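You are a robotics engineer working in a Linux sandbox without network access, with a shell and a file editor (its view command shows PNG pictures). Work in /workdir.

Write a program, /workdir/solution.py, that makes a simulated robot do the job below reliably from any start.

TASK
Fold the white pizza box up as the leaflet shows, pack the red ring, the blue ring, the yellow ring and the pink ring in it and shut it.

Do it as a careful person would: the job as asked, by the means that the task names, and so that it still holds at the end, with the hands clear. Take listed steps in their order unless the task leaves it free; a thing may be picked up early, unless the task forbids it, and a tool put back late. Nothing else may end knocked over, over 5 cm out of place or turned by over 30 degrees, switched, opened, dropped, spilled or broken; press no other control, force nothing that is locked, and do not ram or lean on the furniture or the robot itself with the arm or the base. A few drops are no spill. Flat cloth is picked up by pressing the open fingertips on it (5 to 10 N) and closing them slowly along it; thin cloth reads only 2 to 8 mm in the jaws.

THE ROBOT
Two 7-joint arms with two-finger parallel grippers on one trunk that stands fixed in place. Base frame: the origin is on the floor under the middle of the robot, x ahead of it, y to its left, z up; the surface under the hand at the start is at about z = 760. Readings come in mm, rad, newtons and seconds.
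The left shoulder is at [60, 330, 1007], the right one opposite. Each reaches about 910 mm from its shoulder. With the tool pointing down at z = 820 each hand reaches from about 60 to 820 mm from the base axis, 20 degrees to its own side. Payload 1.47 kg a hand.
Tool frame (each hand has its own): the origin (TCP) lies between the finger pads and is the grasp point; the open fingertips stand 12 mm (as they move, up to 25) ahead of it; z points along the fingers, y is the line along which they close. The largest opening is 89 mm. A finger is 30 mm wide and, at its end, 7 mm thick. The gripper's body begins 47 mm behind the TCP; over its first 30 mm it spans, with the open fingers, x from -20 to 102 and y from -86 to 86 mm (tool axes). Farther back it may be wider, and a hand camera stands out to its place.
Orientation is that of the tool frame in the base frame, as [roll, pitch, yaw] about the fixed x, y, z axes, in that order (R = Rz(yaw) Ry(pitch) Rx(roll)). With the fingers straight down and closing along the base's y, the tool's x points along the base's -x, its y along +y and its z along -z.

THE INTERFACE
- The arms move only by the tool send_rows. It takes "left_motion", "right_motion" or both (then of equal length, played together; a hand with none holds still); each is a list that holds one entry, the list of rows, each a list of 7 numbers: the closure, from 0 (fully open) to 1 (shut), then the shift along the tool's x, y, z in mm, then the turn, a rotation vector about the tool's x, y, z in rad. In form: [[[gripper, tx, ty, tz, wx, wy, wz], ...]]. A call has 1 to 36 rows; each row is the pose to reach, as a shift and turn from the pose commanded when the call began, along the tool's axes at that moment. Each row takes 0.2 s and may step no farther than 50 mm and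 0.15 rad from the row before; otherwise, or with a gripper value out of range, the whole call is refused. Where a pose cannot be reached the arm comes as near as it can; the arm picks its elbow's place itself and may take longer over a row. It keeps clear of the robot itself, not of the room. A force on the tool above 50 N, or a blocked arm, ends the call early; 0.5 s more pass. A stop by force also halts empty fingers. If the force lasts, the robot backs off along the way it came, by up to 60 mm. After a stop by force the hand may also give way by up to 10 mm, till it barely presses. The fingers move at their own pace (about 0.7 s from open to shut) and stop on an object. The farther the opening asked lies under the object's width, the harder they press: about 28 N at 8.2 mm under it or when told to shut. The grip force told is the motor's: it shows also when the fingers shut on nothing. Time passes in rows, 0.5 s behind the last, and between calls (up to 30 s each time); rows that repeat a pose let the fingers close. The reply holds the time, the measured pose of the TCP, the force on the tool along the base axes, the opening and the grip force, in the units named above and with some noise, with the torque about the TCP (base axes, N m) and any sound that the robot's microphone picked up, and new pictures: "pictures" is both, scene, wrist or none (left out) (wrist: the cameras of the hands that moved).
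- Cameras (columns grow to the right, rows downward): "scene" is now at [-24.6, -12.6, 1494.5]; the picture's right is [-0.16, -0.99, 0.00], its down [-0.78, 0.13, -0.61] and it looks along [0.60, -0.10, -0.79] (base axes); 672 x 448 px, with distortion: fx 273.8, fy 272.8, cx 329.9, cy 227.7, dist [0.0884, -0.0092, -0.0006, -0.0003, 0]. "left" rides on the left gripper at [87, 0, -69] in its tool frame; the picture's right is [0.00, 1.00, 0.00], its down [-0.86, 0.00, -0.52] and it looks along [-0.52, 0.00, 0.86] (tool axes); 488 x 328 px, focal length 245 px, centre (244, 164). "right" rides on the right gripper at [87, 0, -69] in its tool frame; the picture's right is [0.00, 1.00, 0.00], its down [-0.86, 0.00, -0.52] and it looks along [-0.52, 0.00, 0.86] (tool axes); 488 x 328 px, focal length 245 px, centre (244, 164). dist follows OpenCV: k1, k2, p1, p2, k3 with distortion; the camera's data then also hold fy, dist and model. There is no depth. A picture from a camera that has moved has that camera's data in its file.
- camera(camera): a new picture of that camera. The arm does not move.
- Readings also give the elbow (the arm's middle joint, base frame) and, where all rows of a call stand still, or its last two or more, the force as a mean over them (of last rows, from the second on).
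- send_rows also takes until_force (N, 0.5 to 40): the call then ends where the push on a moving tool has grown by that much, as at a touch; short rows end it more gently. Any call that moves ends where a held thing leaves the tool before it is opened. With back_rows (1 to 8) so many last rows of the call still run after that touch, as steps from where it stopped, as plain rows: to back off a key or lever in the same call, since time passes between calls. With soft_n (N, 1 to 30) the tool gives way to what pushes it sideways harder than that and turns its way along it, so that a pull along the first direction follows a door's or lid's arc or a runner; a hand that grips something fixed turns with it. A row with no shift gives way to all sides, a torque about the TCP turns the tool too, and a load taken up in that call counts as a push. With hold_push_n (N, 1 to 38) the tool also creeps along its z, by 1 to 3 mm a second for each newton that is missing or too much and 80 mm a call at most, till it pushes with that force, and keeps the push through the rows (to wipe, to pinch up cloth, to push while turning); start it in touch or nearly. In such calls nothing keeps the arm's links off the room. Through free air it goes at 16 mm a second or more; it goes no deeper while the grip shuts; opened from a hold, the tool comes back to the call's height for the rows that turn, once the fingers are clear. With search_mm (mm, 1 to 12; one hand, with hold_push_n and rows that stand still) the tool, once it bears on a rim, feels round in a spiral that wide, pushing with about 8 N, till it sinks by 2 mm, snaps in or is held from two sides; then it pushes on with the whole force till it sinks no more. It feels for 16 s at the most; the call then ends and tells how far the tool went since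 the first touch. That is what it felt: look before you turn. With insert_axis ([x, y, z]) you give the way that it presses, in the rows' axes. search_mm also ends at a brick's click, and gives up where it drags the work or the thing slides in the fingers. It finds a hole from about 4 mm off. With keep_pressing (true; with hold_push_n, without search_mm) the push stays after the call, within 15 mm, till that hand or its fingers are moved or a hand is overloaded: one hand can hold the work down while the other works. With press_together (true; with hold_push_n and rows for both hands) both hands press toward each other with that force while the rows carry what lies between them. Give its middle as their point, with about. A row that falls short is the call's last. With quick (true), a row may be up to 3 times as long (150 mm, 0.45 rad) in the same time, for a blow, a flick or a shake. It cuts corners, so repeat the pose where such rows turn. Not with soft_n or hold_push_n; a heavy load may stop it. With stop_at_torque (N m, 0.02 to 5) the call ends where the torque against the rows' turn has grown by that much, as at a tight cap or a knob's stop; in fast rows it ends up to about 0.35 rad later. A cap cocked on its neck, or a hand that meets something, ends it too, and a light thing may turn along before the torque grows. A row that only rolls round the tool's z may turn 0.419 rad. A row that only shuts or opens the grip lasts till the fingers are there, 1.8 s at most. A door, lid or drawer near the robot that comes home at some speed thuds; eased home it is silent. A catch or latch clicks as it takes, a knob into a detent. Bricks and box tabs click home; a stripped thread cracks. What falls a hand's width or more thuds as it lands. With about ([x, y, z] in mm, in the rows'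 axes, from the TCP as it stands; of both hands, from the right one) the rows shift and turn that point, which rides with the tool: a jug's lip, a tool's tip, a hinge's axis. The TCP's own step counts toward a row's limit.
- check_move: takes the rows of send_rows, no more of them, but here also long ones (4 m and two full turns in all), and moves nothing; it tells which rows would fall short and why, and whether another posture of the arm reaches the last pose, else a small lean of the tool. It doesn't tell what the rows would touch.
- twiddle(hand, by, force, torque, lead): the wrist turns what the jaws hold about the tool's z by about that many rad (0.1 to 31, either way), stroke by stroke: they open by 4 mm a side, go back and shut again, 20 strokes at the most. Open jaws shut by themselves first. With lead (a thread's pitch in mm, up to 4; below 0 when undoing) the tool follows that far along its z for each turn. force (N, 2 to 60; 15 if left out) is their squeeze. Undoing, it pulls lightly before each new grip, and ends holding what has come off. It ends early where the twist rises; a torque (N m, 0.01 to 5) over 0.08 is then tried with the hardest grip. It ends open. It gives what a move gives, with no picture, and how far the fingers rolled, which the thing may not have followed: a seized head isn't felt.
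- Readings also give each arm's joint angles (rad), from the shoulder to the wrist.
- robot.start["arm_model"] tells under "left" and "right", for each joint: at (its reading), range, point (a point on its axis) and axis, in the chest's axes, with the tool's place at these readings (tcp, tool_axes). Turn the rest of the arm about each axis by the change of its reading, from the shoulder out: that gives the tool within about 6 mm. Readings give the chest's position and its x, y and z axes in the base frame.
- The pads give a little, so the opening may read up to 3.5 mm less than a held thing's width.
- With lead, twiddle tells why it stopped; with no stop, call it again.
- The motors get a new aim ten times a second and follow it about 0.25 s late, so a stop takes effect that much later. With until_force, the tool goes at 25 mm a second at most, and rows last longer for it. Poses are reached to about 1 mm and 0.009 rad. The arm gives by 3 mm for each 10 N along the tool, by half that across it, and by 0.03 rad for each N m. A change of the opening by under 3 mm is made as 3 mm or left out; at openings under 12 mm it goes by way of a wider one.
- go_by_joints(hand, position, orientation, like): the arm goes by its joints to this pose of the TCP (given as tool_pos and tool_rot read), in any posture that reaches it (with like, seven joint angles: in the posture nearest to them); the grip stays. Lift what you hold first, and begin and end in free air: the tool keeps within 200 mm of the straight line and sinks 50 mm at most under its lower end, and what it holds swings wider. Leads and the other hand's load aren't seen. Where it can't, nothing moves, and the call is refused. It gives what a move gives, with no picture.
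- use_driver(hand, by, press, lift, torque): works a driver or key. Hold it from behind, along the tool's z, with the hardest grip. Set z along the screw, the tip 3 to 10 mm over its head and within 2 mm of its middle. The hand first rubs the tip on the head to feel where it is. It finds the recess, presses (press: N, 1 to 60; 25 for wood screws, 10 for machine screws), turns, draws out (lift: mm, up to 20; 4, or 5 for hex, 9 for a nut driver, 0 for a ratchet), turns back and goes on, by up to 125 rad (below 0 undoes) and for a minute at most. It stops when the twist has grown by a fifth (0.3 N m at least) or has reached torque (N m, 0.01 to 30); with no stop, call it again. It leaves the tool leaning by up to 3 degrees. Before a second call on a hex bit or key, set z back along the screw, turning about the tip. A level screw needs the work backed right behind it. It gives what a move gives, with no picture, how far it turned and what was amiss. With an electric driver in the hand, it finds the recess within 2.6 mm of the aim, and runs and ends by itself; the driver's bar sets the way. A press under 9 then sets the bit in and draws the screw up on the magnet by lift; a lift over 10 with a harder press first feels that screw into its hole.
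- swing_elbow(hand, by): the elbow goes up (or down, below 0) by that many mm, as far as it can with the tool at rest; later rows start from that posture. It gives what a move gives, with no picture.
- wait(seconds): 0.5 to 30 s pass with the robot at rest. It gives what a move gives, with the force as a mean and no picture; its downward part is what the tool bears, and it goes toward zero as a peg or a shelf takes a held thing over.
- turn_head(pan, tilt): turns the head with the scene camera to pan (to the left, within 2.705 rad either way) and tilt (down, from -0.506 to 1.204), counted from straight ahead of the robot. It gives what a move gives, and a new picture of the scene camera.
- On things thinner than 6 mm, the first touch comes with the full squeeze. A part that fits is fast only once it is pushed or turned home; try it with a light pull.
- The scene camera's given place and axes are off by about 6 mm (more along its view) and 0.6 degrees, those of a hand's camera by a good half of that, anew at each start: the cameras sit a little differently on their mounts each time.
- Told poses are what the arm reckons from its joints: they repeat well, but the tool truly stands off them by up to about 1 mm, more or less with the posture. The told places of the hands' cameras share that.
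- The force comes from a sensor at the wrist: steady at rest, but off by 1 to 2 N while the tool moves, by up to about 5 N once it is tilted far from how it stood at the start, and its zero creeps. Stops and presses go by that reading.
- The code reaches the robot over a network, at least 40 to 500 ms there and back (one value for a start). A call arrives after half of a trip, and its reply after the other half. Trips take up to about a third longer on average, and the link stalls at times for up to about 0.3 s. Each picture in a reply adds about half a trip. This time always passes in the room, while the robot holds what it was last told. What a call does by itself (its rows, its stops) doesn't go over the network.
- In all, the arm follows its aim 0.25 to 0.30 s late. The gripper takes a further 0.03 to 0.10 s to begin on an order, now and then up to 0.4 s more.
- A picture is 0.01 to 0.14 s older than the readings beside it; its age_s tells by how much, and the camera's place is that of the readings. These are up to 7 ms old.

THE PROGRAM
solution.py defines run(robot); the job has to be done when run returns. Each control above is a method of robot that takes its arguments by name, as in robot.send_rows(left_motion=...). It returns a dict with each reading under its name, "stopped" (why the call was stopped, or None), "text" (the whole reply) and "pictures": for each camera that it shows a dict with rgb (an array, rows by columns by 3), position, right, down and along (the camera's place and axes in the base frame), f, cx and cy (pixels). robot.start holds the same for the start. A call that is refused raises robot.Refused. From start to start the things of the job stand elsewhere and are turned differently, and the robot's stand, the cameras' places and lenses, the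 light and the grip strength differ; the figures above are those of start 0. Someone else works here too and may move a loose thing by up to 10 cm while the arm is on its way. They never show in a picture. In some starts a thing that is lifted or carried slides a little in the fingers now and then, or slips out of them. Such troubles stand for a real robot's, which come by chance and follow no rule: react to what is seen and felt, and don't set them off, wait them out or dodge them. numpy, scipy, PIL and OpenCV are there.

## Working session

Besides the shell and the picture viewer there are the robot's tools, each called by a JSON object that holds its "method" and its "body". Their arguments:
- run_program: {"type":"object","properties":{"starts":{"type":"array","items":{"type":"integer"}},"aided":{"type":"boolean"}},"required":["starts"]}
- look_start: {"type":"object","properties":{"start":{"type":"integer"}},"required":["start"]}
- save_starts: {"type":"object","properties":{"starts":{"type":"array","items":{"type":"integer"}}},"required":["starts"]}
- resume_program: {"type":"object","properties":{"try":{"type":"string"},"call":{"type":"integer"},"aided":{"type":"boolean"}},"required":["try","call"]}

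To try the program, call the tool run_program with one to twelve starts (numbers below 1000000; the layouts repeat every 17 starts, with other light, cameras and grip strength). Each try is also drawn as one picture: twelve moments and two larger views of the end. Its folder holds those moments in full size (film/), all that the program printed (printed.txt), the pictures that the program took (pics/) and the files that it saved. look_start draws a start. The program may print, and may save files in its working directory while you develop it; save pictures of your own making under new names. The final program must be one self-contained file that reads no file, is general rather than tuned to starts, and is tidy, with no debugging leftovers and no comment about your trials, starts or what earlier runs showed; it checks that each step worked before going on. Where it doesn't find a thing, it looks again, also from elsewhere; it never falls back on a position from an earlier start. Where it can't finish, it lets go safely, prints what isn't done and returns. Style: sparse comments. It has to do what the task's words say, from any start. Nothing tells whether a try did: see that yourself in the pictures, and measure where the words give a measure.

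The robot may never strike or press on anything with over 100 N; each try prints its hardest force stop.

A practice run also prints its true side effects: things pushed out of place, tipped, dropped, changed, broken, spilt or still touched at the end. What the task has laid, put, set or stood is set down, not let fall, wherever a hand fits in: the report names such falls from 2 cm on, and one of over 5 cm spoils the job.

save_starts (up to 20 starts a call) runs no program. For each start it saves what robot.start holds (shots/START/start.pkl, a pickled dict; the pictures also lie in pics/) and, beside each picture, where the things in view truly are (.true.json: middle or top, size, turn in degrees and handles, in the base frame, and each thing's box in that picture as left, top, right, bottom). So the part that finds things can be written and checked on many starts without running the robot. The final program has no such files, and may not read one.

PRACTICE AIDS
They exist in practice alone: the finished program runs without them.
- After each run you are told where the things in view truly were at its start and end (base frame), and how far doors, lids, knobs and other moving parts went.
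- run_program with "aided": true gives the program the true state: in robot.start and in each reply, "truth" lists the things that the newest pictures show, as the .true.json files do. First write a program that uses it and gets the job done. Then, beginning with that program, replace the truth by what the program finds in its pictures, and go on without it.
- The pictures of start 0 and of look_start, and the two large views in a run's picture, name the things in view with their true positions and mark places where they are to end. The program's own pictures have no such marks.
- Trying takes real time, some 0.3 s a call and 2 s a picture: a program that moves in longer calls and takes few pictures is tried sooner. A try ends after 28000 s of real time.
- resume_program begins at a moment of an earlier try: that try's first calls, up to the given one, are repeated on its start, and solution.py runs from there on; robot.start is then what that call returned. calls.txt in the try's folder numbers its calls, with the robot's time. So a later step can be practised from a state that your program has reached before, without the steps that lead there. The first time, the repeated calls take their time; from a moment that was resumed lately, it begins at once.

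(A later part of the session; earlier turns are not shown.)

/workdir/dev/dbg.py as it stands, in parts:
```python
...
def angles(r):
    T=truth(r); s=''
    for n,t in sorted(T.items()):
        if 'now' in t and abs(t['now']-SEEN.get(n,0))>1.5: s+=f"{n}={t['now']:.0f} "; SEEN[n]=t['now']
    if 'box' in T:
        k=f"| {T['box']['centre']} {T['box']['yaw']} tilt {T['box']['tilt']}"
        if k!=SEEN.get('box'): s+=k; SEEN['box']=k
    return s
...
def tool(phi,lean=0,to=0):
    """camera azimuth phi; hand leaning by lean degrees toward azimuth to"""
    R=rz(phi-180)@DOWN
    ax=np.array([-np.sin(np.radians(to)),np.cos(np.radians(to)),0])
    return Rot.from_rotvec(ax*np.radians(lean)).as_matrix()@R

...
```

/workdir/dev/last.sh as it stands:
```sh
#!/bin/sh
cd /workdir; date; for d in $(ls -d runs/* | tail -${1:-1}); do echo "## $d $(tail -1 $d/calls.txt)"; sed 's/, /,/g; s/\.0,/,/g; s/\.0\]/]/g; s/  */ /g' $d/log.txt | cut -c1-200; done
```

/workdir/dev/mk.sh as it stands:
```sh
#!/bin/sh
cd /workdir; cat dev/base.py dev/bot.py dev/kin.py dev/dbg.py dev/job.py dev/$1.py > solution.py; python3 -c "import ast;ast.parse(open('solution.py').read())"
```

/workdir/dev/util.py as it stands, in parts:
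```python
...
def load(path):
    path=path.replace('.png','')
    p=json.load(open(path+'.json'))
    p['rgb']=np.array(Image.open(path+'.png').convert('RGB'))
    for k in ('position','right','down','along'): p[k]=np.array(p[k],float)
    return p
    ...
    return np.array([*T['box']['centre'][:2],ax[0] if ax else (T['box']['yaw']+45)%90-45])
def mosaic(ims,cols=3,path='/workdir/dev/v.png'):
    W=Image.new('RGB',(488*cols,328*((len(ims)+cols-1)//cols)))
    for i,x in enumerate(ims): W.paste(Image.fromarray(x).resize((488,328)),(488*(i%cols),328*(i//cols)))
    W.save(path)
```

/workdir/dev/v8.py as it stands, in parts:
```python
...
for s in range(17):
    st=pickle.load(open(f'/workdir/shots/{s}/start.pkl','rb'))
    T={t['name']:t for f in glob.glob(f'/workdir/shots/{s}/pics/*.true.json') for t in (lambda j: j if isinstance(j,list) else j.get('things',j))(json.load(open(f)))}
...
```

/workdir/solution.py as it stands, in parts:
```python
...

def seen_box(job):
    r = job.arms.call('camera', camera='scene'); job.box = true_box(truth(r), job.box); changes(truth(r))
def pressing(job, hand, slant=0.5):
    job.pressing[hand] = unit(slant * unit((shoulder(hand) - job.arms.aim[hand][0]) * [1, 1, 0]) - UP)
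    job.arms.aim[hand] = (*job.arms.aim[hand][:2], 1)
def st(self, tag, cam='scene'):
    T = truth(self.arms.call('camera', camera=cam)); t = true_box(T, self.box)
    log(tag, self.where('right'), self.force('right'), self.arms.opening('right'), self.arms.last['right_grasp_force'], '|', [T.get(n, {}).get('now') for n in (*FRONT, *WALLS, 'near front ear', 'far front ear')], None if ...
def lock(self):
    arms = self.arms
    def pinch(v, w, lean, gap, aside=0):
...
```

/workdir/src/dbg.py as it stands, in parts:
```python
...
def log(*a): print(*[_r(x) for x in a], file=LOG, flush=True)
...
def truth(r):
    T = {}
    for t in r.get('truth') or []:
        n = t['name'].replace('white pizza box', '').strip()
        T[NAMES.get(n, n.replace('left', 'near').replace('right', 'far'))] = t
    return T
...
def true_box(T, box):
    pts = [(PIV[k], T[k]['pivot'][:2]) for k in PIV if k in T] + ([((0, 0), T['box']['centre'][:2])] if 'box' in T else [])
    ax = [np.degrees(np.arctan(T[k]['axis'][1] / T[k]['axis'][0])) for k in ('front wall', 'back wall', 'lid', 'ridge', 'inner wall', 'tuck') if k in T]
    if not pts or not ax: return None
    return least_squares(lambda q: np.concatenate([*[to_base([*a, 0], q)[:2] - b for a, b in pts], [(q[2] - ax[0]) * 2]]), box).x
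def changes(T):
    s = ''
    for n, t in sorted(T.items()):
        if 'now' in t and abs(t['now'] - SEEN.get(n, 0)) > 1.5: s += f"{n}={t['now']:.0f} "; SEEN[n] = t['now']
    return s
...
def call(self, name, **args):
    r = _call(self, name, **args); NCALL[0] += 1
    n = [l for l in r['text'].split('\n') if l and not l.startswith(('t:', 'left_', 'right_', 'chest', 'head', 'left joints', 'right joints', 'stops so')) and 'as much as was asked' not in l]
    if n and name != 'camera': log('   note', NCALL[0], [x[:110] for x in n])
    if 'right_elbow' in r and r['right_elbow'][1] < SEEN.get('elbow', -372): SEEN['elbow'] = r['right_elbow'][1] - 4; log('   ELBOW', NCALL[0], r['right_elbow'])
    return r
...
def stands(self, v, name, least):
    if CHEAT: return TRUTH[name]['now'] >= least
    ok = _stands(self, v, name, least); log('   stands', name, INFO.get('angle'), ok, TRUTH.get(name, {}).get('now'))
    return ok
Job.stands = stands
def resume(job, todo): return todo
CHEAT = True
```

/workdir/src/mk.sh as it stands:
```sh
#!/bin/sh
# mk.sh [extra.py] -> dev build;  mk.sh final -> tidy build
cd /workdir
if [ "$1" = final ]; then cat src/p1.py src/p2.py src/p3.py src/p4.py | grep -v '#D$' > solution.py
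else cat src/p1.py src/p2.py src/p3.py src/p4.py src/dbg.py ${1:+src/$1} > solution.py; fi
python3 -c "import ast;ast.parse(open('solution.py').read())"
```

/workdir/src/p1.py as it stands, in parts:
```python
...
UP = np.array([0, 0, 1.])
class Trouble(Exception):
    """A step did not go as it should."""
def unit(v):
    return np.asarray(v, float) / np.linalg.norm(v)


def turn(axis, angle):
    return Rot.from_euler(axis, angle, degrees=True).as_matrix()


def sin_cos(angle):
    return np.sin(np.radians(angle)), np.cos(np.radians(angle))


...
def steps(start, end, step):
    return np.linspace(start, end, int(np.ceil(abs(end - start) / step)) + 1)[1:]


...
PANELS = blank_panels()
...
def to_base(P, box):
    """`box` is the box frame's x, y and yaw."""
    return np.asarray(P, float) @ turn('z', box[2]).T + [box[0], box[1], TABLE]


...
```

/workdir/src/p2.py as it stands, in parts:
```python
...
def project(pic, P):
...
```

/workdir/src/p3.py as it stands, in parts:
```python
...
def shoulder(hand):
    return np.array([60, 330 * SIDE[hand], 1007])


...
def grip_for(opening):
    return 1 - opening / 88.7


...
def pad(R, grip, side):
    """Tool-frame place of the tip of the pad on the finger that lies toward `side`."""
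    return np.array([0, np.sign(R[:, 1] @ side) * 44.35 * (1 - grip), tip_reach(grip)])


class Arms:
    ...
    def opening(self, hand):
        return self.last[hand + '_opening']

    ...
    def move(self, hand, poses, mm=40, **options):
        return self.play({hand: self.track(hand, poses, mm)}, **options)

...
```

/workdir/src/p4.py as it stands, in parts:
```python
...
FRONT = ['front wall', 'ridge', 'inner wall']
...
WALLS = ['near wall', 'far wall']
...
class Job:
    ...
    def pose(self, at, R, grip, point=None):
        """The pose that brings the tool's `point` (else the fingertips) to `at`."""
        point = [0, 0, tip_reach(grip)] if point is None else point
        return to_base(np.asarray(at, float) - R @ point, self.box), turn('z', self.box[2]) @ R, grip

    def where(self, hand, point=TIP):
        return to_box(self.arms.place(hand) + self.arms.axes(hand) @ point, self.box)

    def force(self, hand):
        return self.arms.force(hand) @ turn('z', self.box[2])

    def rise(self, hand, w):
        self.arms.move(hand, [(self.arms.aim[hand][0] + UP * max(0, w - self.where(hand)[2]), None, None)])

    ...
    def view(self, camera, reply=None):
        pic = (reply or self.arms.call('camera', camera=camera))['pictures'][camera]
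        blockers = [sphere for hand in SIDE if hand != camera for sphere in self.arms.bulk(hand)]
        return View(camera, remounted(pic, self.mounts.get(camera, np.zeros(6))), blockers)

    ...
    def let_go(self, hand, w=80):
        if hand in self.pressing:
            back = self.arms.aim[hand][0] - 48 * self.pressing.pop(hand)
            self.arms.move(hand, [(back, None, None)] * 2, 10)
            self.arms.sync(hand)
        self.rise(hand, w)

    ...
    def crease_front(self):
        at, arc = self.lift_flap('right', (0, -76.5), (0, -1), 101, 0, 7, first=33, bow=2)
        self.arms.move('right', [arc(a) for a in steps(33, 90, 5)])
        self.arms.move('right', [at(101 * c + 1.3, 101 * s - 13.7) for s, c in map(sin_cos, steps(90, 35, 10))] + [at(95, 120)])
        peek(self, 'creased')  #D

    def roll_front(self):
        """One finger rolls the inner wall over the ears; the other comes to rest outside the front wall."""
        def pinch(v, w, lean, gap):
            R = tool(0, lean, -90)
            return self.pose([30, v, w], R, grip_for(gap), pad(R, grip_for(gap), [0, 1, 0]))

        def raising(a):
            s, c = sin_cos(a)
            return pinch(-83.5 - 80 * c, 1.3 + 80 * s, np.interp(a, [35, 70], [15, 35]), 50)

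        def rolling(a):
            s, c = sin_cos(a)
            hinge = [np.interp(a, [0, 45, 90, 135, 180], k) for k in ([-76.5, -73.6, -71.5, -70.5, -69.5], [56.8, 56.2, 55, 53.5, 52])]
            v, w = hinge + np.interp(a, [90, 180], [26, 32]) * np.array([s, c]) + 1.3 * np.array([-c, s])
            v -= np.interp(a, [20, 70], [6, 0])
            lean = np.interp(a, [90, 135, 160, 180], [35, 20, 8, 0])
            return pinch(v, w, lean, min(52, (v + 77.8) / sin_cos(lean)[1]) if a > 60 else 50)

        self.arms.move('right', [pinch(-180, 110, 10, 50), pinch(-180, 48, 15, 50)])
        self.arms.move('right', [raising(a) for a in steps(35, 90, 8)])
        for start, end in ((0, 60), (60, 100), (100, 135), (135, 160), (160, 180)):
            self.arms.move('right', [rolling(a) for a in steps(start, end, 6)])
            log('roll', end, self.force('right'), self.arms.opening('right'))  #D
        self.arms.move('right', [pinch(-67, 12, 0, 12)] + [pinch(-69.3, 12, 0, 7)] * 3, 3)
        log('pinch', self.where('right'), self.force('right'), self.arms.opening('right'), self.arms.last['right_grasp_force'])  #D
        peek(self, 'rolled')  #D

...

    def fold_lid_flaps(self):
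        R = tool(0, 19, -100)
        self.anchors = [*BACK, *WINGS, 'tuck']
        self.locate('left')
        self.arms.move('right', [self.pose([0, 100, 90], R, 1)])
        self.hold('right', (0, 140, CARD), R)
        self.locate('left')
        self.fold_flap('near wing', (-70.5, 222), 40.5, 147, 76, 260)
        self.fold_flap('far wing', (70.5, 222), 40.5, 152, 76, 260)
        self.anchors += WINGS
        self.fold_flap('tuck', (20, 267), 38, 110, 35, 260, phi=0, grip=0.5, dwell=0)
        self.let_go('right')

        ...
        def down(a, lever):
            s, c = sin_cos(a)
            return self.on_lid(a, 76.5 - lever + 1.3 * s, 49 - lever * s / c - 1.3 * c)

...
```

{"method": "resume_program", "body": {"try": "028_start11", "call": 80, "aided": true}}

```text
start 11: the program ran to its end; ended at 259 s after 41 calls; force stops 0; side effects: ring box is still touched; picture: runs/031_start11/film.png
truly, at the start (base frame, mm): white pizza box middle [600.0, 30.0, 761.0], turned -5.0 degrees; red ring middle [638.0, -305.0, 780.0], turned 125.0 degrees; white pizza box inside top [600.0, 32.0, 763.0], turned -5.0 degrees; blue ring middle [589.0, -235.0, 780.0], turned 125.0 degrees; yellow ring middle [568.0, -354.0, 780.0], turned 125.0 degrees; pink ring middle [520.0, -284.0, 780.0], turned 125.0 degrees; white pizza box left back ear middle [508.0, 138.0, 761.0], turned to 0.0 degrees (shut 90.0, open 0.0); white pizza box left side middle [499.0, 38.0, 761.0], turned to 0.0 degrees (shut 90.0, open 0.0); white pizza box back wall middle [608.0, 130.0, 761.0], turned to -0.0 degrees (shut 90.0, open 0.0); white pizza box left lid wing middle [526.0, 236.0, 761.0], turned to 0.0 degrees (shut 90.0, open 0.0); white pizza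 box left front ear middle [491.0, -64.0, 761.0], turned to -0.0 degrees (shut 90.0, open 0.0); napkin ring board middle [579.0, -295.0, 766.0], turned 125.0 degrees; white pizza box lid middle [616.0, 226.0, 761.0], turned to -0.0 degrees (shut 90.0, open 0.0); white pizza box front wall middle [591.0, -71.0, 761.0], turned to -0.0 degrees (shut 90.0, open 0.0); white pizza box wall top middle [589.0, -98.0, 761.0], turned to -0.0 degrees (shut 90.0, open 0.0); white pizza box right back ear middle [708.0, 122.0, 761.0], turned to 0.0 degrees (shut 90.0, open 0.0)
truly, at the end (base frame, mm): white pizza box middle [528.0, 37.0, 761.0], turned -5.0 degrees; red ring middle [638.0, -305.0, 780.0], turned 125.0 degrees; white pizza box inside top [528.0, 38.0, 763.0], turned -5.0 degrees; blue ring middle [589.0, -235.0, 780.0], turned 125.0 degrees; yellow ring middle [568.0, -354.0, 780.0], turned 125.0 degrees; pink ring middle [520.0, -284.0, 780.0], turned 125.0 degrees; white pizza box right front ear middle [570.0, -41.0, 786.0], turned to 89.6 degrees (shut 90.0, open 0.0); white pizza box inner wall middle [522.0, -33.0, 787.0], turned to 98.9 degrees (shut 90.0, open 0.0); white pizza box front wall middle [522.0, -40.0, 786.0], turned to 89.5 degrees (shut 90.0, open 0.0); white pizza box wall top middle [522.0, -37.0, 810.0], turned to 80.1 degrees (shut 90.0, open 0.0); white pizza box right back ear middle [584.0, 107.0, 786.0], turned to 87.3 degrees (shut 90.0, open 0.0); white pizza box left back ear middle [485.0, 115.0, 786.0], turned to 86.7 degrees (shut 90.0, open 0.0); white pizza box back wall middle [537.0, 137.0, 761.0], turned to 0.2 degrees (shut 90.0, open 0.0); white pizza box left front ear middle [474.0, -33.0, 786.0], turned to 89.6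 degrees (shut 90.0, open 0.0); white pizza box left side middle [451.0, 43.0, 786.0], turned to 88.8 degrees (shut 90.0, open 0.0); white pizza box right side middle [605.0, 30.0, 786.0], turned to 88.8 degrees (shut 90.0, open 0.0)
truly, parts that move: white pizza box left back ear turns from 90 (shut) to 0 (open) degrees: 0 at the start, 0 to 86.7 on the way, 86.7 at the end; white pizza box left side turns from 90 (shut) to 0 (open) degrees: 0 at the start, 0 to 90.4 on the way, 88.8 at the end; white pizza box back wall turns from 90 (shut) to 0 (open) degrees: -0 at the start, -0 to 0.2 on the way, 0.2 at the end; white pizza box left lid wing turns from 90 (shut) to 0 (open) degrees: 0 at the start, 0 to 0 on the way, 0 at the end; white pizza box left front ear turns from 90 (shut) to 0 (open) degrees: -0 at the start, -0 to 101.7 on the way, 89.6 at the end; white pizza box lid turns from 90 (shut) to 0 (open) degrees: -0 at the start, -0.1 to -0 on the way, -0.1 at the end; white pizza box front wall turns from 90 (shut) to 0 (open) degrees: -0 at the start, -0 to 91.2 on the way, 89.5 at the end; white pizza box wall top turns from 90 (shut) to 0 (open) degrees: -0 at the start, -0 to 98.7 on the way, 80.1 at the end
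```

```bash
cd /workdir && dev/last.sh 1
```

```text
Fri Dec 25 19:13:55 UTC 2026
## runs/031_start11 121 259.0 s camera
== lock 211.8 1
 ELBOW 3 [224,-382,1250.2]
roll 78 [30.1,-85.7,64.4] [0.7,-1.8,0.8] 45.1 0.1 | [82.6,32.1,10,85.2,81.5,88.6,88.2] [-0,0,-0] 761.0 0
roll 66 [29.4,-75.5,56.1] [-0.3,-2.1,2.9] 36.4 0.1 | [90.7,37.4,11.5,85.2,81.5,92.1,94.6] [-0,0,-0] 761.0 0
roll 56 [30.3,-69.9,53.2] [-1.1,-2.6,6] 22.8 0.7 | [91.2,50.1,13.5,84.9,81.6,101.7,97.9] [0,-0,0.2] 761.0 0
roll 47 [30.4,-67.8,45.8] [-0.6,0.8,7.7] 23.4 2.4 | [90.7,71.5,16.4,86,86,97.9,97.9] [0,0.2,0.2] 761.0 0
 note 12 ['stopped in row 3 (right hand): the held thing left the tool; the commanded pose is now the measured one']
 note 13 ['stopped in row 1 (right hand): the held thing left the tool; the commanded pose is now the measured one']
roll 39 [30.7,-68,38.5] [-0.9,0.6,8.6] 22.0 2.0 | [90.6,98.2,15.1,90.3,90.3,91.5,91.5] [0,0.2,0.2] 761.0 0
roll 30 [32.3,-66.9,32] [-0.5,-1.3,10.5] 22.8 3.7 | [90.5,98.7,37.2,90.3,90.3,90.8,90.8] [0,0.2,0.2] 761.0 0
roll 19 [32.4,-66.7,21.2] [-0.2,-1.1,7] 22.4 2.5 | [90.5,98.3,54.6,90.3,90.3,90,90] [0,0.2,0.2] 761.0 0
roll 8 [30.5,-65.2,10.4] [-0.6,0.4,5.9] 25.9 4.8 | [90.2,97.7,58.9,90.3,90.3,89.7,89.7] [0,0.2,0.2] 761.0 0
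low [30.5,-65.4,10.4] [-1.2,-0.3,7] 25.5 5.5 | [90,97.7,59.2,90.3,90.3,89.6,89.6] [0,0.2,0.2] 761.0 0
pinch [30.6,-66.3,10.3] [-2.3,0.1,6.8] 24.1 17.8 | [88.9,94.8,64.7,89.8,89.8,89.5,89.5] [0,0.2,0.2] 761.0 0
rock [31.2,-68,10.4] [-4.1,-5.3,9] 20.3 17.8 | [89.6,81.2,83.8,88.8,88.8,89.6,89.6] [0,0.2,0.2] 761.0 0
rock [31.8,-73.3,8.6] [-1.3,-6.7,7.5] 9.4 18.3 | [90.3,75.3,105,88.6,88.6,89.8,89.8] [0,0.2,0.2] 761.0 0
rock [31.5,-73.3,7.4] [-0.3,-0.5,2.7] 9.1 17.6 | [89.9,78,102.4,88.7,88.7,89.6,89.6] [0,0.2,0.2] 761.0 0
rock [31.3,-73.2,6.5] [0.8,-0.1,1.5] 9.1 17.5 | [89.8,79.7,100.8,88.8,88.8,89.6,89.6] [0,0.2,0.2] 761.0 0
down [31.3,-73.2,6.4] [-2.5,-3,8.2] 9.1 17.4 | [89.8,79.9,100.6,88.8,88.8,89.6,89.6] [0,0.2,0.2] 761.0 0
 note 36 ['heard: click,click']
down [31.4,-73.1,6.4] [-5,-4.8,14.1] 9.1 17.2 | [89.9,80,100.5,88.8,88.8,89.6,89.6] [0,0.4,0.2] 761.0 2
ASTRAY right [0.8,0.2,6.7] [0.1,-0.2,-0.3]
open [31,-73.2,6.7] [0.1,-0.2,-0.3] 44.4 0.0 | [89.5,80.1,98.9,88.8,88.8,89.6,89.6] [0,0.4,0.2] 761.0 2
 end far wall=89 front wall=90 inner wall=99 near wall=89 ridge=80 [0,0.4,0.2] {'r': [139,-330,20],'b': [84,-265,20],'y': [74,-385,20],'p': [20,-320,20]}
```

```bash
cd /workdir
python3 - <<'EOF'
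s=open('src/p4.py').read()
a=s.index("    def roll_front(self):"); b=s.index("    def fold_lid_flaps(self):")
s=s[:a]+'''    def over_front(self, v, w, lean, gap):
        """The open right hand over the front wall, with the tip of its inner pad at (v, w)."""
        R = tool(0, lean, -90)
        return self.pose([30, v, w], R, grip_for(gap), pad(R, grip_for(gap), [0, 1, 0]))

    def raise_front(self):
        """One finger tips the inner wall over the ears; the other comes to rest outside the front wall."""
        arms = self.arms
        arms.move('right', [self.over_front(-180, 110, 10, 50)])
        arms.call('swing_elbow', hand='right', by=40)
        log('elbow', arms.last['right_elbow'])  #D
        arms.move('right', [self.over_front(-180, 48, 15, 50)])
        arms.move('right', [self.over_front(-83.5 - 80 * sin_cos(a)[1], 1.3 + 80 * sin_cos(a)[0], np.interp(a, [35, 70], [15, 35]), 50)
                            for a in steps(35, 90, 8)])
        arms.move('right', [self.over_front(-68, 78, 35, 45), self.over_front(-60, 66, 35, 36)], 4)

    def roll_front(self, v):
        """Presses at `v`, close by the ridge, to crease that first, then takes the inner wall down to the floor."""
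        gap = (v + 77.8) / 0.85
        self.arms.move('right', [self.over_front(v, 56, 35, gap + 2), self.over_front(v, 38, 30, gap)], 3)
        self.arms.call('wait', seconds=5)
        st(self, 'ridge')  #D
        self.arms.move('right', [self.over_front(-58, 30, 20, 21), self.over_front(-54, 8, 0, 24)], 3)

    def seat_tabs(self):
        """Pinches the double wall and rocks the hand, so that the tabs slide to their slots; then draws them down."""
        arms = self.arms

        def astride(width, w, grip, tilt=0):
            return self.pose([30, width / 2 - 78, w], turn('y', tilt) @ tool(0), grip)

        arms.move('right', [astride(20, 10, 1)] * 4)
        for _ in range(10):
            st(self, 'rock')  #D
            width, w = arms.opening('right'), self.where('right')[2]
            if arms.clicks or width < 4:
                return
            if width < 12 and w < 6:
                arms.move('right', [astride(width, w, grip_for(15))] * 2 + [astride(width, 16, grip_for(15))] + [astride(width, 16, 1)] * 3)
                w = 16
            w = w - 6 if width < 12 else min(w + 1.5, 12)
            arms.move('right', [astride(max(9, width - 5), w, 1, tilt) for tilt in (3, 6, 3, 0, -3, -6, -3, 0)])

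    def lock_front(self):
        arms = self.arms
        self.crease_front()
        self.raise_front()
        for v in (-60, -64, -67):
            self.roll_front(v)
            self.seat_tabs()
            arms.move('right', [self.over_front(-55, 10, 0, 23)] * 2 + [self.over_front(-55, 45, 20, 25)], 8)
            if arms.clicks:
                break
            arms.move('right', [self.over_front(-58, 58, 35, 25)], 5)
        else:
            raise Trouble('the tabs did not click home')
        self.rise('right', 80)
        self.let_go('left')
        arms.move('left', [self.pose([0, 260, 110], tool(90), 1)])
        self.angles.update({'front wall': 90, 'ridge': 80, 'inner wall': 100, 'near wall': 89, 'far wall': 89})

'''+s[b:]
open('src/p4.py','w').write(s)
d=open('src/dbg.py').read()
d=d.replace("def resume(job, todo): return todo",'''def seen_box(job):
    r = job.arms.call('camera', camera='scene'); job.box = true_box(truth(r), job.box); changes(truth(r)); TRUTH.update(truth(r))
def pressing(job, hand, slant=0.5):
    job.pressing[hand] = unit(slant * unit((shoulder(hand) - job.arms.aim[hand][0]) * [1, 1, 0]) - UP)
    job.arms.aim[hand] = (*job.arms.aim[hand][:2], 1)
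FINE = False
def st(self, tag, cam='scene'):
    T = truth(self.arms.call('camera', camera=cam)) if FINE else {}
    log(tag, self.where('right'), self.force('right'), self.arms.opening('right'), self.arms.last['right_grasp_force'], [T.get(n, {}).get('now') for n in (*FRONT, *WALLS)] if T else '')
def resume(job, todo): return todo''')
d=d.replace("if CHEAT: return TRUTH[name]['now'] >= least","if CHEAT: return name not in v.T or v.T[name]['now'] >= least")
open('src/dbg.py','w').write(d)
EOF
cat > src/x1.py <<'EOF'
FINE = True
def resume(job, todo):
    seen_box(job); pressing(job, 'left')
    job.crease_front = lambda: None
    job.angles.update({n: 87 for n in PANELS if 'ear' in n and 'near w' not in n or n in WALLS})
    return todo[3:]
EOF
src/mk.sh x1.py
```

```text
(no output)
```

{"method": "resume_program", "body": {"try": "028_start11", "call": 80, "aided": true}}

```text
start 11: the program ran to its end; ended at 573 s after 178 calls; force stops 0; side effects: none; picture: runs/032_start11/film.png
truly, at the start (base frame, mm): white pizza box middle [600.0, 30.0, 761.0], turned -5.0 degrees; red ring middle [638.0, -305.0, 780.0], turned 125.0 degrees; white pizza box inside top [600.0, 32.0, 763.0], turned -5.0 degrees; blue ring middle [589.0, -235.0, 780.0], turned 125.0 degrees; yellow ring middle [568.0, -354.0, 780.0], turned 125.0 degrees; pink ring middle [520.0, -284.0, 780.0], turned 125.0 degrees; white pizza box left back ear middle [508.0, 138.0, 761.0], turned to 0.0 degrees (shut 90.0, open 0.0); white pizza box left side middle [499.0, 38.0, 761.0], turned to 0.0 degrees (shut 90.0, open 0.0); white pizza box back wall middle [608.0, 130.0, 761.0], turned to -0.0 degrees (shut 90.0, open 0.0); white pizza box left lid wing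 middle [526.0, 236.0, 761.0], turned to 0.0 degrees (shut 90.0, open 0.0); white pizza box left front ear middle [491.0, -64.0, 761.0], turned to -0.0 degrees (shut 90.0, open 0.0); napkin ring board middle [579.0, -295.0, 766.0], turned 125.0 degrees; white pizza box lid middle [616.0, 226.0, 761.0], turned to -0.0 degrees (shut 90.0, open 0.0); white pizza box front wall middle [591.0, -71.0, 761.0], turned to -0.0 degrees (shut 90.0, open 0.0); white pizza box wall top middle [589.0, -98.0, 761.0], turned to -0.0 degrees (shut 90.0, open 0.0); white pizza box right back ear middle [708.0, 122.0, 761.0], turned to 0.0 degrees (shut 90.0, open 0.0)
truly, at the end (base frame, mm): white pizza box middle [525.0, 31.0, 761.0], turned -5.0 degrees; white pizza box inside top [525.0, 33.0, 763.0], turned -5.0 degrees; white pizza box lid middle [526.0, 38.0, 806.0], turned to 95.1 degrees (shut 90.0, open 0.0); white pizza box wall top middle [518.0, -42.0, 810.0], turned to 84.6 degrees (shut 90.0, open 0.0); white pizza box left lid wing middle [453.0, 43.0, 788.0], turned to 87.8 degrees (shut 90.0, open 0.0); white pizza box left side middle [449.0, 39.0, 786.0], turned to 89.7 degrees (shut 90.0, open 0.0); white pizza box inner wall middle [519.0, -38.0, 786.0], turned to 94.5 degrees (shut 90.0, open 0.0); white pizza box lid flap middle [519.0, -34.0, 783.0], turned to 84.6 degrees (shut 90.0, open 0.0); white pizza box front wall middle [518.0, -45.0, 786.0], turned to 89.4 degrees (shut 90.0, open 0.0); white pizza box left back ear middle [483.0, 109.0, 786.0], turned to 89.6 degrees (shut 90.0, open 0.0); white pizza box back wall middle [533.0, 109.0, 786.0], turned to 87.5 degrees (shut 90.0, open 0.0); white pizza box right lid wing middle [598.0, 29.0, 788.0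], turned to 87.8 degrees (shut 90.0, open 0.0); white pizza box right side middle [602.0, 24.0, 786.0], turned to 89.7 degrees (shut 90.0, open 0.0); white pizza box right back ear middle [582.0, 100.0, 786.0], turned to 89.6 degrees (shut 90.0, open 0.0); napkin ring board middle [579.0, -295.0, 766.0], turned 125.0 degrees; paint cup middle [820.0, 500.0, 790.0], turned -90.0 degrees
truly, parts that move: white pizza box left back ear turns from 90 (shut) to 0 (open) degrees: 0 at the start, 0 to 90 on the way, 89.6 at the end; white pizza box left side turns from 90 (shut) to 0 (open) degrees: 0 at the start, 0 to 90.5 on the way, 89.7 at the end; white pizza box back wall turns from 90 (shut) to 0 (open) degrees: -0 at the start, -0.2 to 90.5 on the way, 87.5 at the end; white pizza box left lid wing turns from 90 (shut) to 0 (open) degrees: 0 at the start, 0 to 141.1 on the way, 87.8 at the end; white pizza box left front ear turns from 90 (shut) to 0 (open) degrees: -0 at the start, -0 to 93.5 on the way, 89.6 at the end; white pizza box lid turns from 90 (shut) to 0 (open) degrees: -0 at the start, -0.8 to 95.1 on the way, 95.1 at the end; white pizza box front wall turns from 90 (shut) to 0 (open) degrees: -0 at the start, -0 to 90.6 on the way, 89.4 at the end; white pizza box wall top turns from 90 (shut) to 0 (open) degrees: -0 at the start, -0 to 98.3 on the way, 84.6 at the end
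```

```bash
cd /workdir && dev/last.sh 1
```

```text
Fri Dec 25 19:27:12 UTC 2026
## runs/032_start11 258 572.8 s camera
== lock the front wall 211.8 1
 note 3 ['right hand out of reach,approached as far as the arm can: row 1']
elbow [165.9,-337.2,1285]
 ELBOW 5 [224,-381.2,1250]
ridge [29.8,-68.1,38.2] [-1.5,-1.5,9.6] 21.7 2.1 [90.6,98.3,17.4,90.5,90.6]
 note 10 ['stopped in row 1 (right hand): the held thing left the tool; the commanded pose is now the measured one']
rock [31.1,-66.7,12.4] [0.7,-1.2,6.7] 23.4 21.7 [88.9,95.7,63.4,89.9,89.9]
rock [30.9,-69,13.6] [-1.2,-2.2,5.5] 18.9 16.2 [89.3,80.4,85.4,88.7,88.7]
rock [31.4,-73.3,12.4] [-1.7,-4.2,6.1] 9.1 22.2 [90.3,73.1,107.1,88.5,88.5]
rock [31.4,-73.4,9.6] [-2.4,-2.8,8.8] 9.1 22.0 [89.8,76.3,104.1,88.6,88.6]
rock [31.3,-73.2,6.8] [-0.6,-1,7.2] 9.1 21.6 [89.9,79.3,101.1,88.8,88.8]
 note 22 ['heard: click,click']
rock [31.6,-73.4,4.1] [-1.9,-1.7,7.6] 9.1 21.6 [90,80.3,100.2,88.8,88.8]
ASTRAY left [-8.9,3.1,-22.1] [-0.3,0.1,0]
== fold the wings and the tuck 260.5 29
 loc l False 47 94 [0.9,0.2,0.3] err [1.7,7.1,0.2] at [529.7,43.4,-4.5] far wall=89 front wall=90 inner wall=98 near wall=89 ridge=81 
hold [0.1,138.5,3.6] [4.8,6.6,28]
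 loc l True 58 94 [0.8,0.2,0.2] err [0.6,7,0.7] at [528.7,43.4,-4.1] 
in 0.2 [-110.3,222.1,-0.7] [-8.2,0.2,4.6]
up 6.1 1.0 [-106.8,222.4,12.9] [-10.7,0.7,-1]
in 0.2 [-109.5,221.7,-0.5] [-7.8,-1.5,3.8]
up 6.1 1.0 [-107.5,221.8,6.8] [-11.3,-0.7,-0.6]
over [-1.3,-0.7,4.2]
 loc l True 54 71 [0.8,0.2,0.2] err [2.3,6.6,0.1] at [527.2,41.5,-6.1] near wing=84 
in 0.1 [110.3,222.2,1.8] [9.2,-0.3,-0.8]
up 5.5 3.6 [105.3,223.1,16.5] [9,-0.5,-0.9]
in 0.1 [108.7,222.9,-0.2] [6.3,-0.5,1.3]
up 5.5 3.6 [105.2,223,10.5] [10.2,-0.7,-0.6]
over [0.8,-0,4.3]
 loc l True 30 48 [1.4,0.2,0.3] err [1.5,7.2,0.5] at [527.1,41.9,-5.1] far wing=86 
in 0.6 [20.6,305.8,0.2] [1.6,8.2,0.1]
up 6.1 3.2 [20.5,302.2,14.8] [1.3,10.4,0.9]
in 0.6 [20.1,305.1,-0] [-0.8,7.5,4.2]
up 6.1 3.2 [20.2,303.2,8.1] [-0.5,11.2,1.1]
over [-1.5,2.8,2.7]
 loc l False 23 54 [2.4,1.6,0.6] err [0.8,10,0.1] at [525.9,44.4,-5.6] tuck=52 
ASTRAY right [-9.9,-10.6,-31] [-0.1,-0.1,0]
== raise the lid 368.2 73
hold [19.7,5.4,2.9] [4.3,5.8,29.1]
raised 2.8 [-3.6,0.6,-0.4]
 lid lifted [-0.1,-0.4,-0.2] 
ASTRAY right [-10.9,-8.3,-25.8] [0.2,-0.2,-0.2]
 loc r True 73 87 [0.2,0.2,0.2] err [0.2,4.1,-0.5] at [525.3,37.4,-6.3] back wall=37 
== pack the rings 412.8 93
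red 110 [639.2,-303,788] [638,-305,780]
red 45 [641.2,-304,788] [638,-305,780]
grip [149.9,-323.5,14] 40.2 18.8
set [28.7,29.1,4.8] [0.3,-0.1,0] 40.2
blue 110 [590.7,-233,788] [589,-235,780]
blue 45 [592.7,-234,788] [589,-235,780]
grip [94.9,-258.4,13.5] 40.2 19.2
set [-30.2,29.3,4.6] [-0.1,-0.1,0.4] 40.2
yellow 110 [569.2,-352,788] [568,-354,780]
yellow 45 [571.2,-351.5,788] [568,-354,780]
grip [84,-378.1,14.5] 40.2 19.2
set [30.2,-26.1,5.2] [0.4,0,0] 40.2
pink 110 [520.7,-282,788] [520,-284,780]
pink 45 [522.7,-281.5,788] [520,-284,780]
grip [28.9,-313.4,14.5] 40.2 17.8
set [-29.7,-25.8,5.4] [0.1,-0.7,0.1] 40.2
 loc r True 73 87 [0.2,0.2,0.2] err [0.1,3.8,-0.5] at [525.1,37,-6.3] 
in box {'red': [26.8,32.9],'blue': [-30.5,33.1],'yellow': [29.5,-22.6],'pink': [-29.5,-21.1]}
== shut the lid 518.2 147
hold [-0.3,-69.9,51.7] [-2.4,-0.3,23.1]
 130 back wall=90 inner wall=94 lid=39 ridge=85 [-0,0.1,0.1] 
ASTRAY right [-4.3,-3.3,-18.2] [-0.2,-1.8,-0.3]
 loc r True 36 49 [0.4,0.4,0.6] err [4.2,-1.2,-0.3] at [529.2,29.9,-5.8] far back ear=90 lid=62 near back ear=90 near wing=87 tuck=40 
lever 58.9 [-0.2,0.2,1.8]
 pushed tuck=104 [-0,-0.2,0.3] 
167 [0,2,5.6] [0.3,-2.8,0.1]
 167 back wall=88 lid=77 tuck=110 [0,0.2,0.2] 
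173 [0.2,1.8,4.3] [0.1,-0.6,-0.2]
 173 lid=84 tuck=92 [0.2,0.2,0.1] 
185 [-0.7,-0.2,4.7] [1.6,11,50]
 shut far wing=88 lid=95 tuck=85 [0,0.2,0.2] 
 loc r True 72 88 [0.2,0.2,0.2] err [-0.4,4,-0.6] at [524.6,35.3,-5.9] 
 end [-0,-0,-0] {}
```

View /workdir/runs/032_start11/film.png

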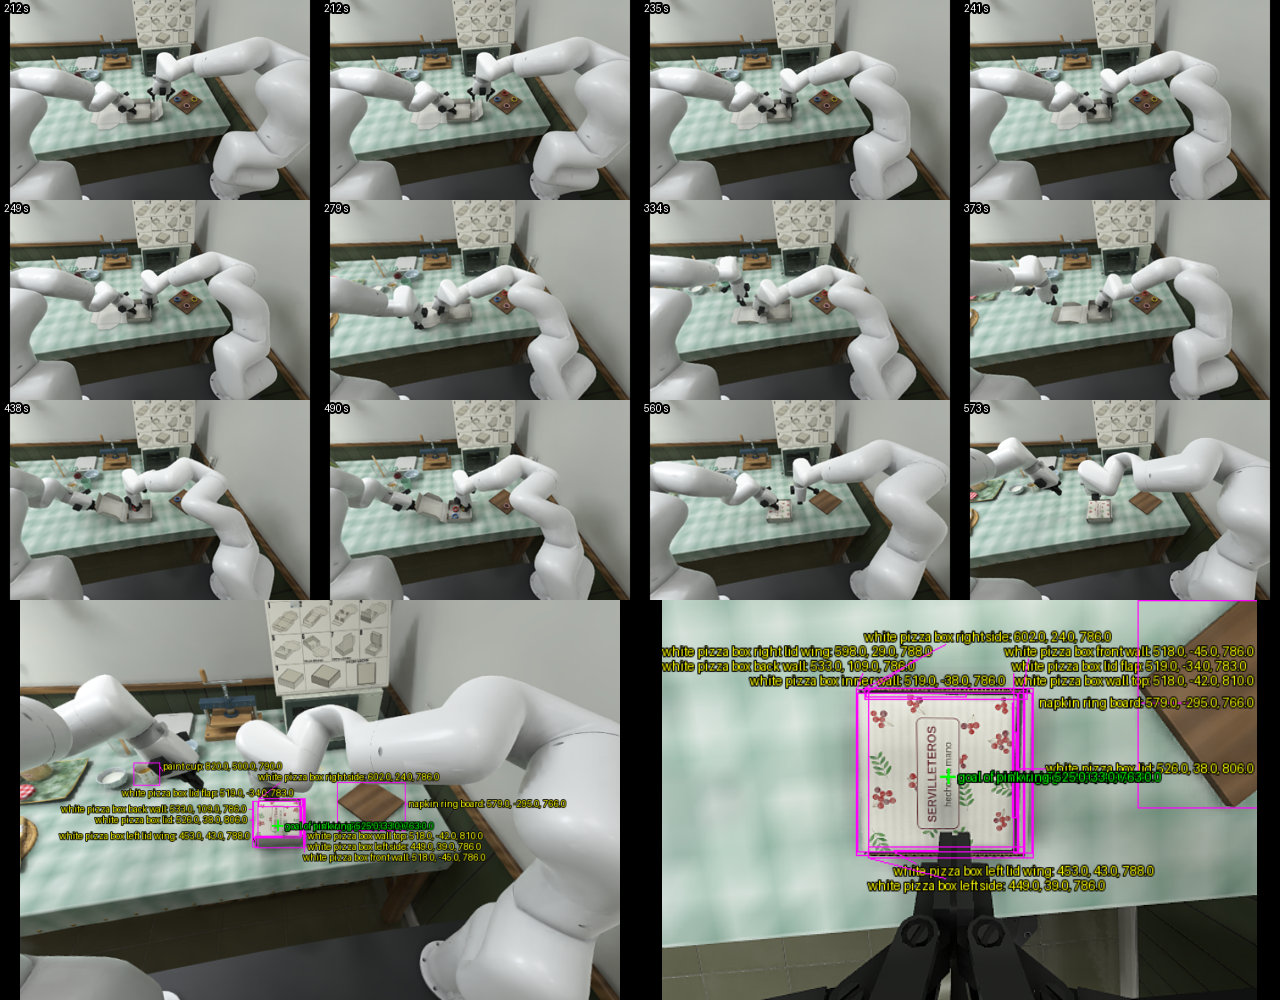

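```bash
cd /workdir && ls shots | tr '\n' ' '; ls shots/0 shots/0/pics; python3 - <<'EOF'
import json,glob,pickle,numpy as np
for s in sorted(glob.glob('shots/*'),key=lambda x:int(x.split('/')[1])):
    T={}
    for f in glob.glob(s+'/pics/*.true.json'):
        j=json.load(open(f)); j=j if isinstance(j,list) else j.get('things',j)
        for t in j: T[t['name']]=t
    st=pickle.load(open(s+'/start.pkl','rb'))
    print(s[6:], {k[:9]:v.get('centre',v.get('top')) for k,v in T.items() if 'pizza' not in k and 'ring' not in k}, T.get('white pizza box',{}).get('centre'), np.round(st['chest position'],0).tolist() if 'chest position' in st else [k for k in st if 'chest' in k])
EOF
ls runs/032_start11; head -5 runs/032_start11/calls.txt
```

```text
0 1 10 11 12 13 14 15 16 2 3 4 5 6 7 8 9 shots/0:
pics
start.pkl

shots/0/pics:
000_left.json
000_left.png
000_left.true.json
000_right.json
000_right.png
000_right.true.json
000_scene.json
000_scene.png
000_scene.true.json
0 {} [594.0, 87.0, 761.0] [-0.0, -0.0, 1007.0]
1 {} [599.0, 0.0, 761.0] [-0.0, -0.0, 1007.0]
2 {} [496.0, 101.0, 761.0] [0.0, 0.0, 1007.0]
3 {} [540.0, 56.0, 761.0] [0.0, 0.0, 1007.0]
4 {} [544.0, 24.0, 761.0] [0.0, 0.0, 1007.0]
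5 {} [495.0, 84.0, 761.0] [-0.0, -0.0, 1007.0]
6 {} [590.0, 106.0, 761.0] [-0.0, 0.0, 1007.0]
7 {} [498.0, 96.0, 761.0] [-0.0, -0.0, 1007.0]
8 {} [598.0, 98.0, 761.0] [-0.0, 0.0, 1007.0]
9 {} [598.0, 102.0, 761.0] [-0.0, 0.0, 1007.0]
10 {} [590.0, 56.0, 761.0] [0.0, 0.0, 1007.0]
11 {} [600.0, 30.0, 761.0] [-0.0, 0.0, 1007.0]
12 {'drying bo': [820.0, -498.0, 920.0]} [598.0, 96.0, 761.0] [0.0, 0.0, 1007.0]
13 {} [600.0, 99.0, 761.0] [-0.0, 0.0, 1007.0]
14 {} [590.0, 56.0, 761.0] [0.0, 0.0, 1007.0]
15 {} [540.0, 106.0, 761.0] [0.0, 0.0, 1007.0]
16 {} [540.0, 106.0, 761.0] [-0.0, 0.0, 1007.0]
calls.txt
film
film.png
log.txt
pics
printed.txt
snaps.pkl
solution.py
1 7.8 s go_by_joints
2 8.9 s send_rows
3 9.1 s camera
4 12.7 s go_by_joints
5 13.7 s send_rows
```

```bash
cd /workdir && cat dev/util.py | head -60; python3 - <<'EOF'
import pickle,numpy as np,cv2
exec(open('src/p1.py').read()); exec(open('src/p2.py').read().replace('INFO','dict()'))
ims=[]
for s in range(17):
    pic=pickle.load(open(f'shots/{s}/start.pkl','rb'))['pictures']['scene']
    xs=np.arange(1000,150,-5.); ys=np.arange(300,-900,-5.)
    P=np.stack([*np.meshgrid(xs,ys,indexing='ij'),np.full((len(xs),len(ys)),760.)],-1)
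    px=project(pic,P).astype(np.float32)
    im=cv2.remap(np.asarray(pic['rgb']),px[...,0],px[...,1],cv2.INTER_LINEAR)
    for y in (-400,-500,-600): cv2.line(im,(int((300-y)/5),150),(int((300-y)/5),170),(255,0,0),1)
    cv2.putText(im,str(s),(3,15),0,0.5,(255,0,0),1)
    ims.append(im)
ims+= [ims[0]*0]*3
cv2.imwrite('dev/v.png',np.vstack([np.hstack(ims[i:i+5]) for i in range(0,20,5)])[...,::-1])
EOF
```

```text
import sys, json, pickle
sys.path.insert(0,'/workdir/dev')
from base import *
from PIL import Image
def load(path):
    path=path.replace('.png','')
    p=json.load(open(path+'.json'))
    p['rgb']=np.array(Image.open(path+'.png').convert('RGB'))
    for k in ('position','right','down','along'): p[k]=np.array(p[k],float)
    return p
def rectify(pic,c,yaw,z,ur,vr,s):
    us=np.arange(ur[0],ur[1],1/s); vs=np.arange(vr[0],vr[1],1/s)
    V,U=np.meshgrid(vs,us)
    ca,sa=np.cos(yaw),np.sin(yaw)
    P=np.column_stack([(c[0]+ca*U-sa*V).ravel(),(c[1]+sa*U+ca*V).ravel(),np.full(U.size,z)])
    uv=project(pic,P).astype(np.float32).reshape(*U.shape,2)
    return cv2.remap(pic['rgb'],uv[...,0],uv[...,1],cv2.INTER_CUBIC)
def snaps(folder):
    out=[]; f=open(folder+'/snaps.pkl','rb')
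    while True:
        try: s=pickle.load(f)
        except EOFError: return out
        s['pic']={**s['pic'],'name':s['cam']}
        for k in ('position','right','down','along'): s['pic'][k]=np.array(s['pic'][k],float)
        s['T']={t['name'].replace('white pizza box','').strip() or 'box':t for t in s['truth'] or []}
        out.append(s)
def true_pose(T):
    if 'box' not in T: return None
    ax=[np.degrees(np.arctan(T[k]['axis'][1]/T[k]['axis'][0])) for k in ('front wall','back wall','lid','wall top','inner wall','lid flap') if k in T]
    return np.array([*T['box']['centre'][:2],ax[0] if ax else (T['box']['yaw']+45)%90-45])
def mosaic(ims,cols=3,path='/workdir/dev/v.png'):
    W=Image.new('RGB',(488*cols,328*((len(ims)+cols-1)//cols)))
    for i,x in enumerate(ims): W.paste(Image.fromarray(x).resize((488,328)),(488*(i%cols),328*(i//cols)))
    W.save(path)
```

View /workdir/dev/v.png

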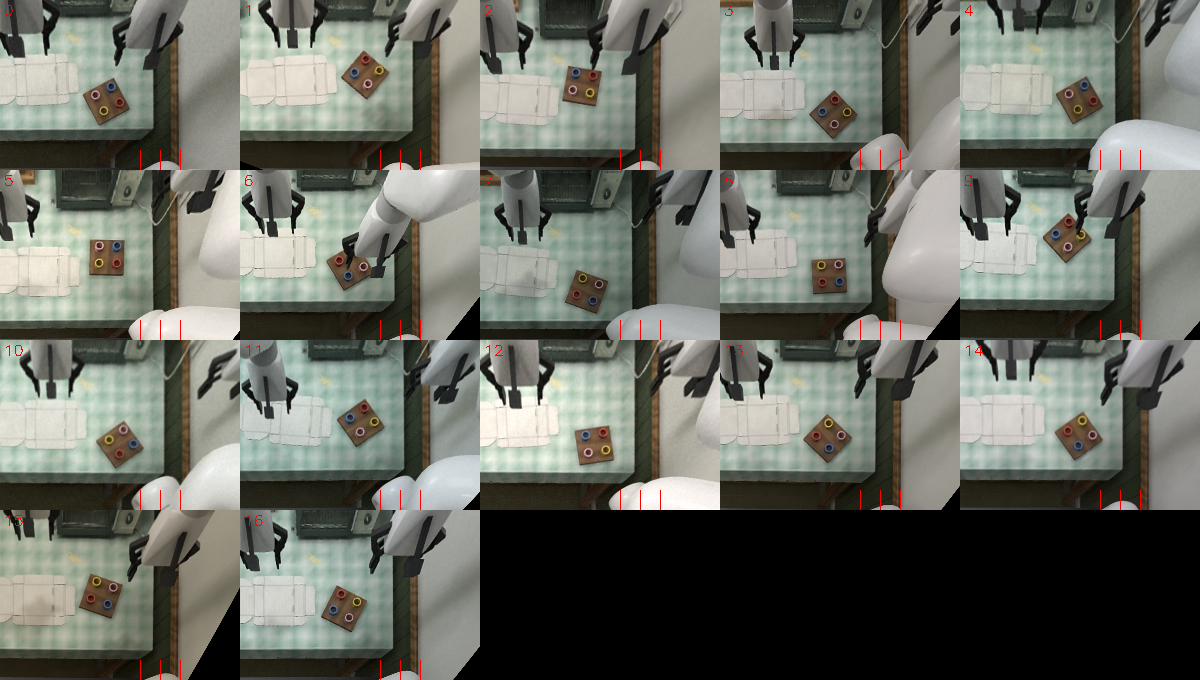

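```bash
cd /workdir && cat > dev/sn.py <<'EOF'
import pickle, numpy as np, cv2, glob
from PIL import Image
INFO={}
exec(open('/workdir/src/p1.py').read()); exec(open('/workdir/src/p2.py').read())
np.set_printoptions(suppress=True, linewidth=200, precision=1)
def snaps(folder):
    out=[]; f=open(folder+'/snaps.pkl','rb')
    while True:
        try: out.append(pickle.load(f))
        except EOFError: return out
def mosaic(ims,cols=3,path='/workdir/dev/v.png',size=(488,328)):
    W=Image.new('RGB',(size[0]*cols,size[1]*((len(ims)+cols-1)//cols)))
    for i,x in enumerate(ims): W.paste(Image.fromarray(np.asarray(x,np.uint8)).resize(size),(size[0]*(i%cols),size[1]*(i//cols)))
    W.save(path)
PIV = {'front wall': (0, -76.4), 'back wall': (0, 76.6), 'near wall': (-76.5, 0), 'far wall': (76.5, 0)}
def true_box(T, box):
    pts = [(PIV[k], T[k]['pivot'][:2]) for k in PIV if k in T] + ([((0, 0), T['box']['centre'][:2])] if 'box' in T else [])
    ax = [np.degrees(np.arctan(T[k]['axis'][1] / T[k]['axis'][0])) for k in ('front wall', 'back wall', 'lid', 'ridge', 'inner wall', 'tuck') if k in T]
    if not pts or not ax: return None
    return least_squares(lambda q: np.concatenate([*[to_base([*a, 0], q)[:2] - b for a, b in pts], [(q[2] - ax[0]) * 2]]), box).x
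EOF
python3 - <<'EOF'
exec(open('/workdir/dev/sn.py').read())
S=snaps('runs/028_start16')
for i,s in enumerate(S): print(i,s['tag'],s['cam'],s['call'],end=' | ')
sel=[s for s in S if s['tag'] in('fold_flap','fold_ears','look_into_box')]
S2=snaps('runs/032_start11')
mosaic([s['pic']['rgb'] for s in sel][:8]+[S2[-2]['pic']['rgb']])
EOF
```

```text
0 find_blank scene 0 | 1 find_blank left 0 | 2 find_blank left 3 | 3 find_blank right 7 | 4 find_blank left 8 | 5 fold_sides left 14 | 6 fold_sides left 18 | 7 fold_flap left 30 | 8 fold_flap left 42 | 9 fold_ears left 52 | 10 fold_corners right 60 | 11 fold_ears right 70 | 12 creased scene 80 | 13 rolled scene 89 | 14 fold_lid_flaps left 103 | 15 fold_lid_flaps left 108 | 16 fold_flap left 120 | 17 fold_flap left 132 | 18 fold_flap left 143 | 19 lid lifted scene 156 | 20 look_into_box right 166 | 21 end scene 170 | 
```

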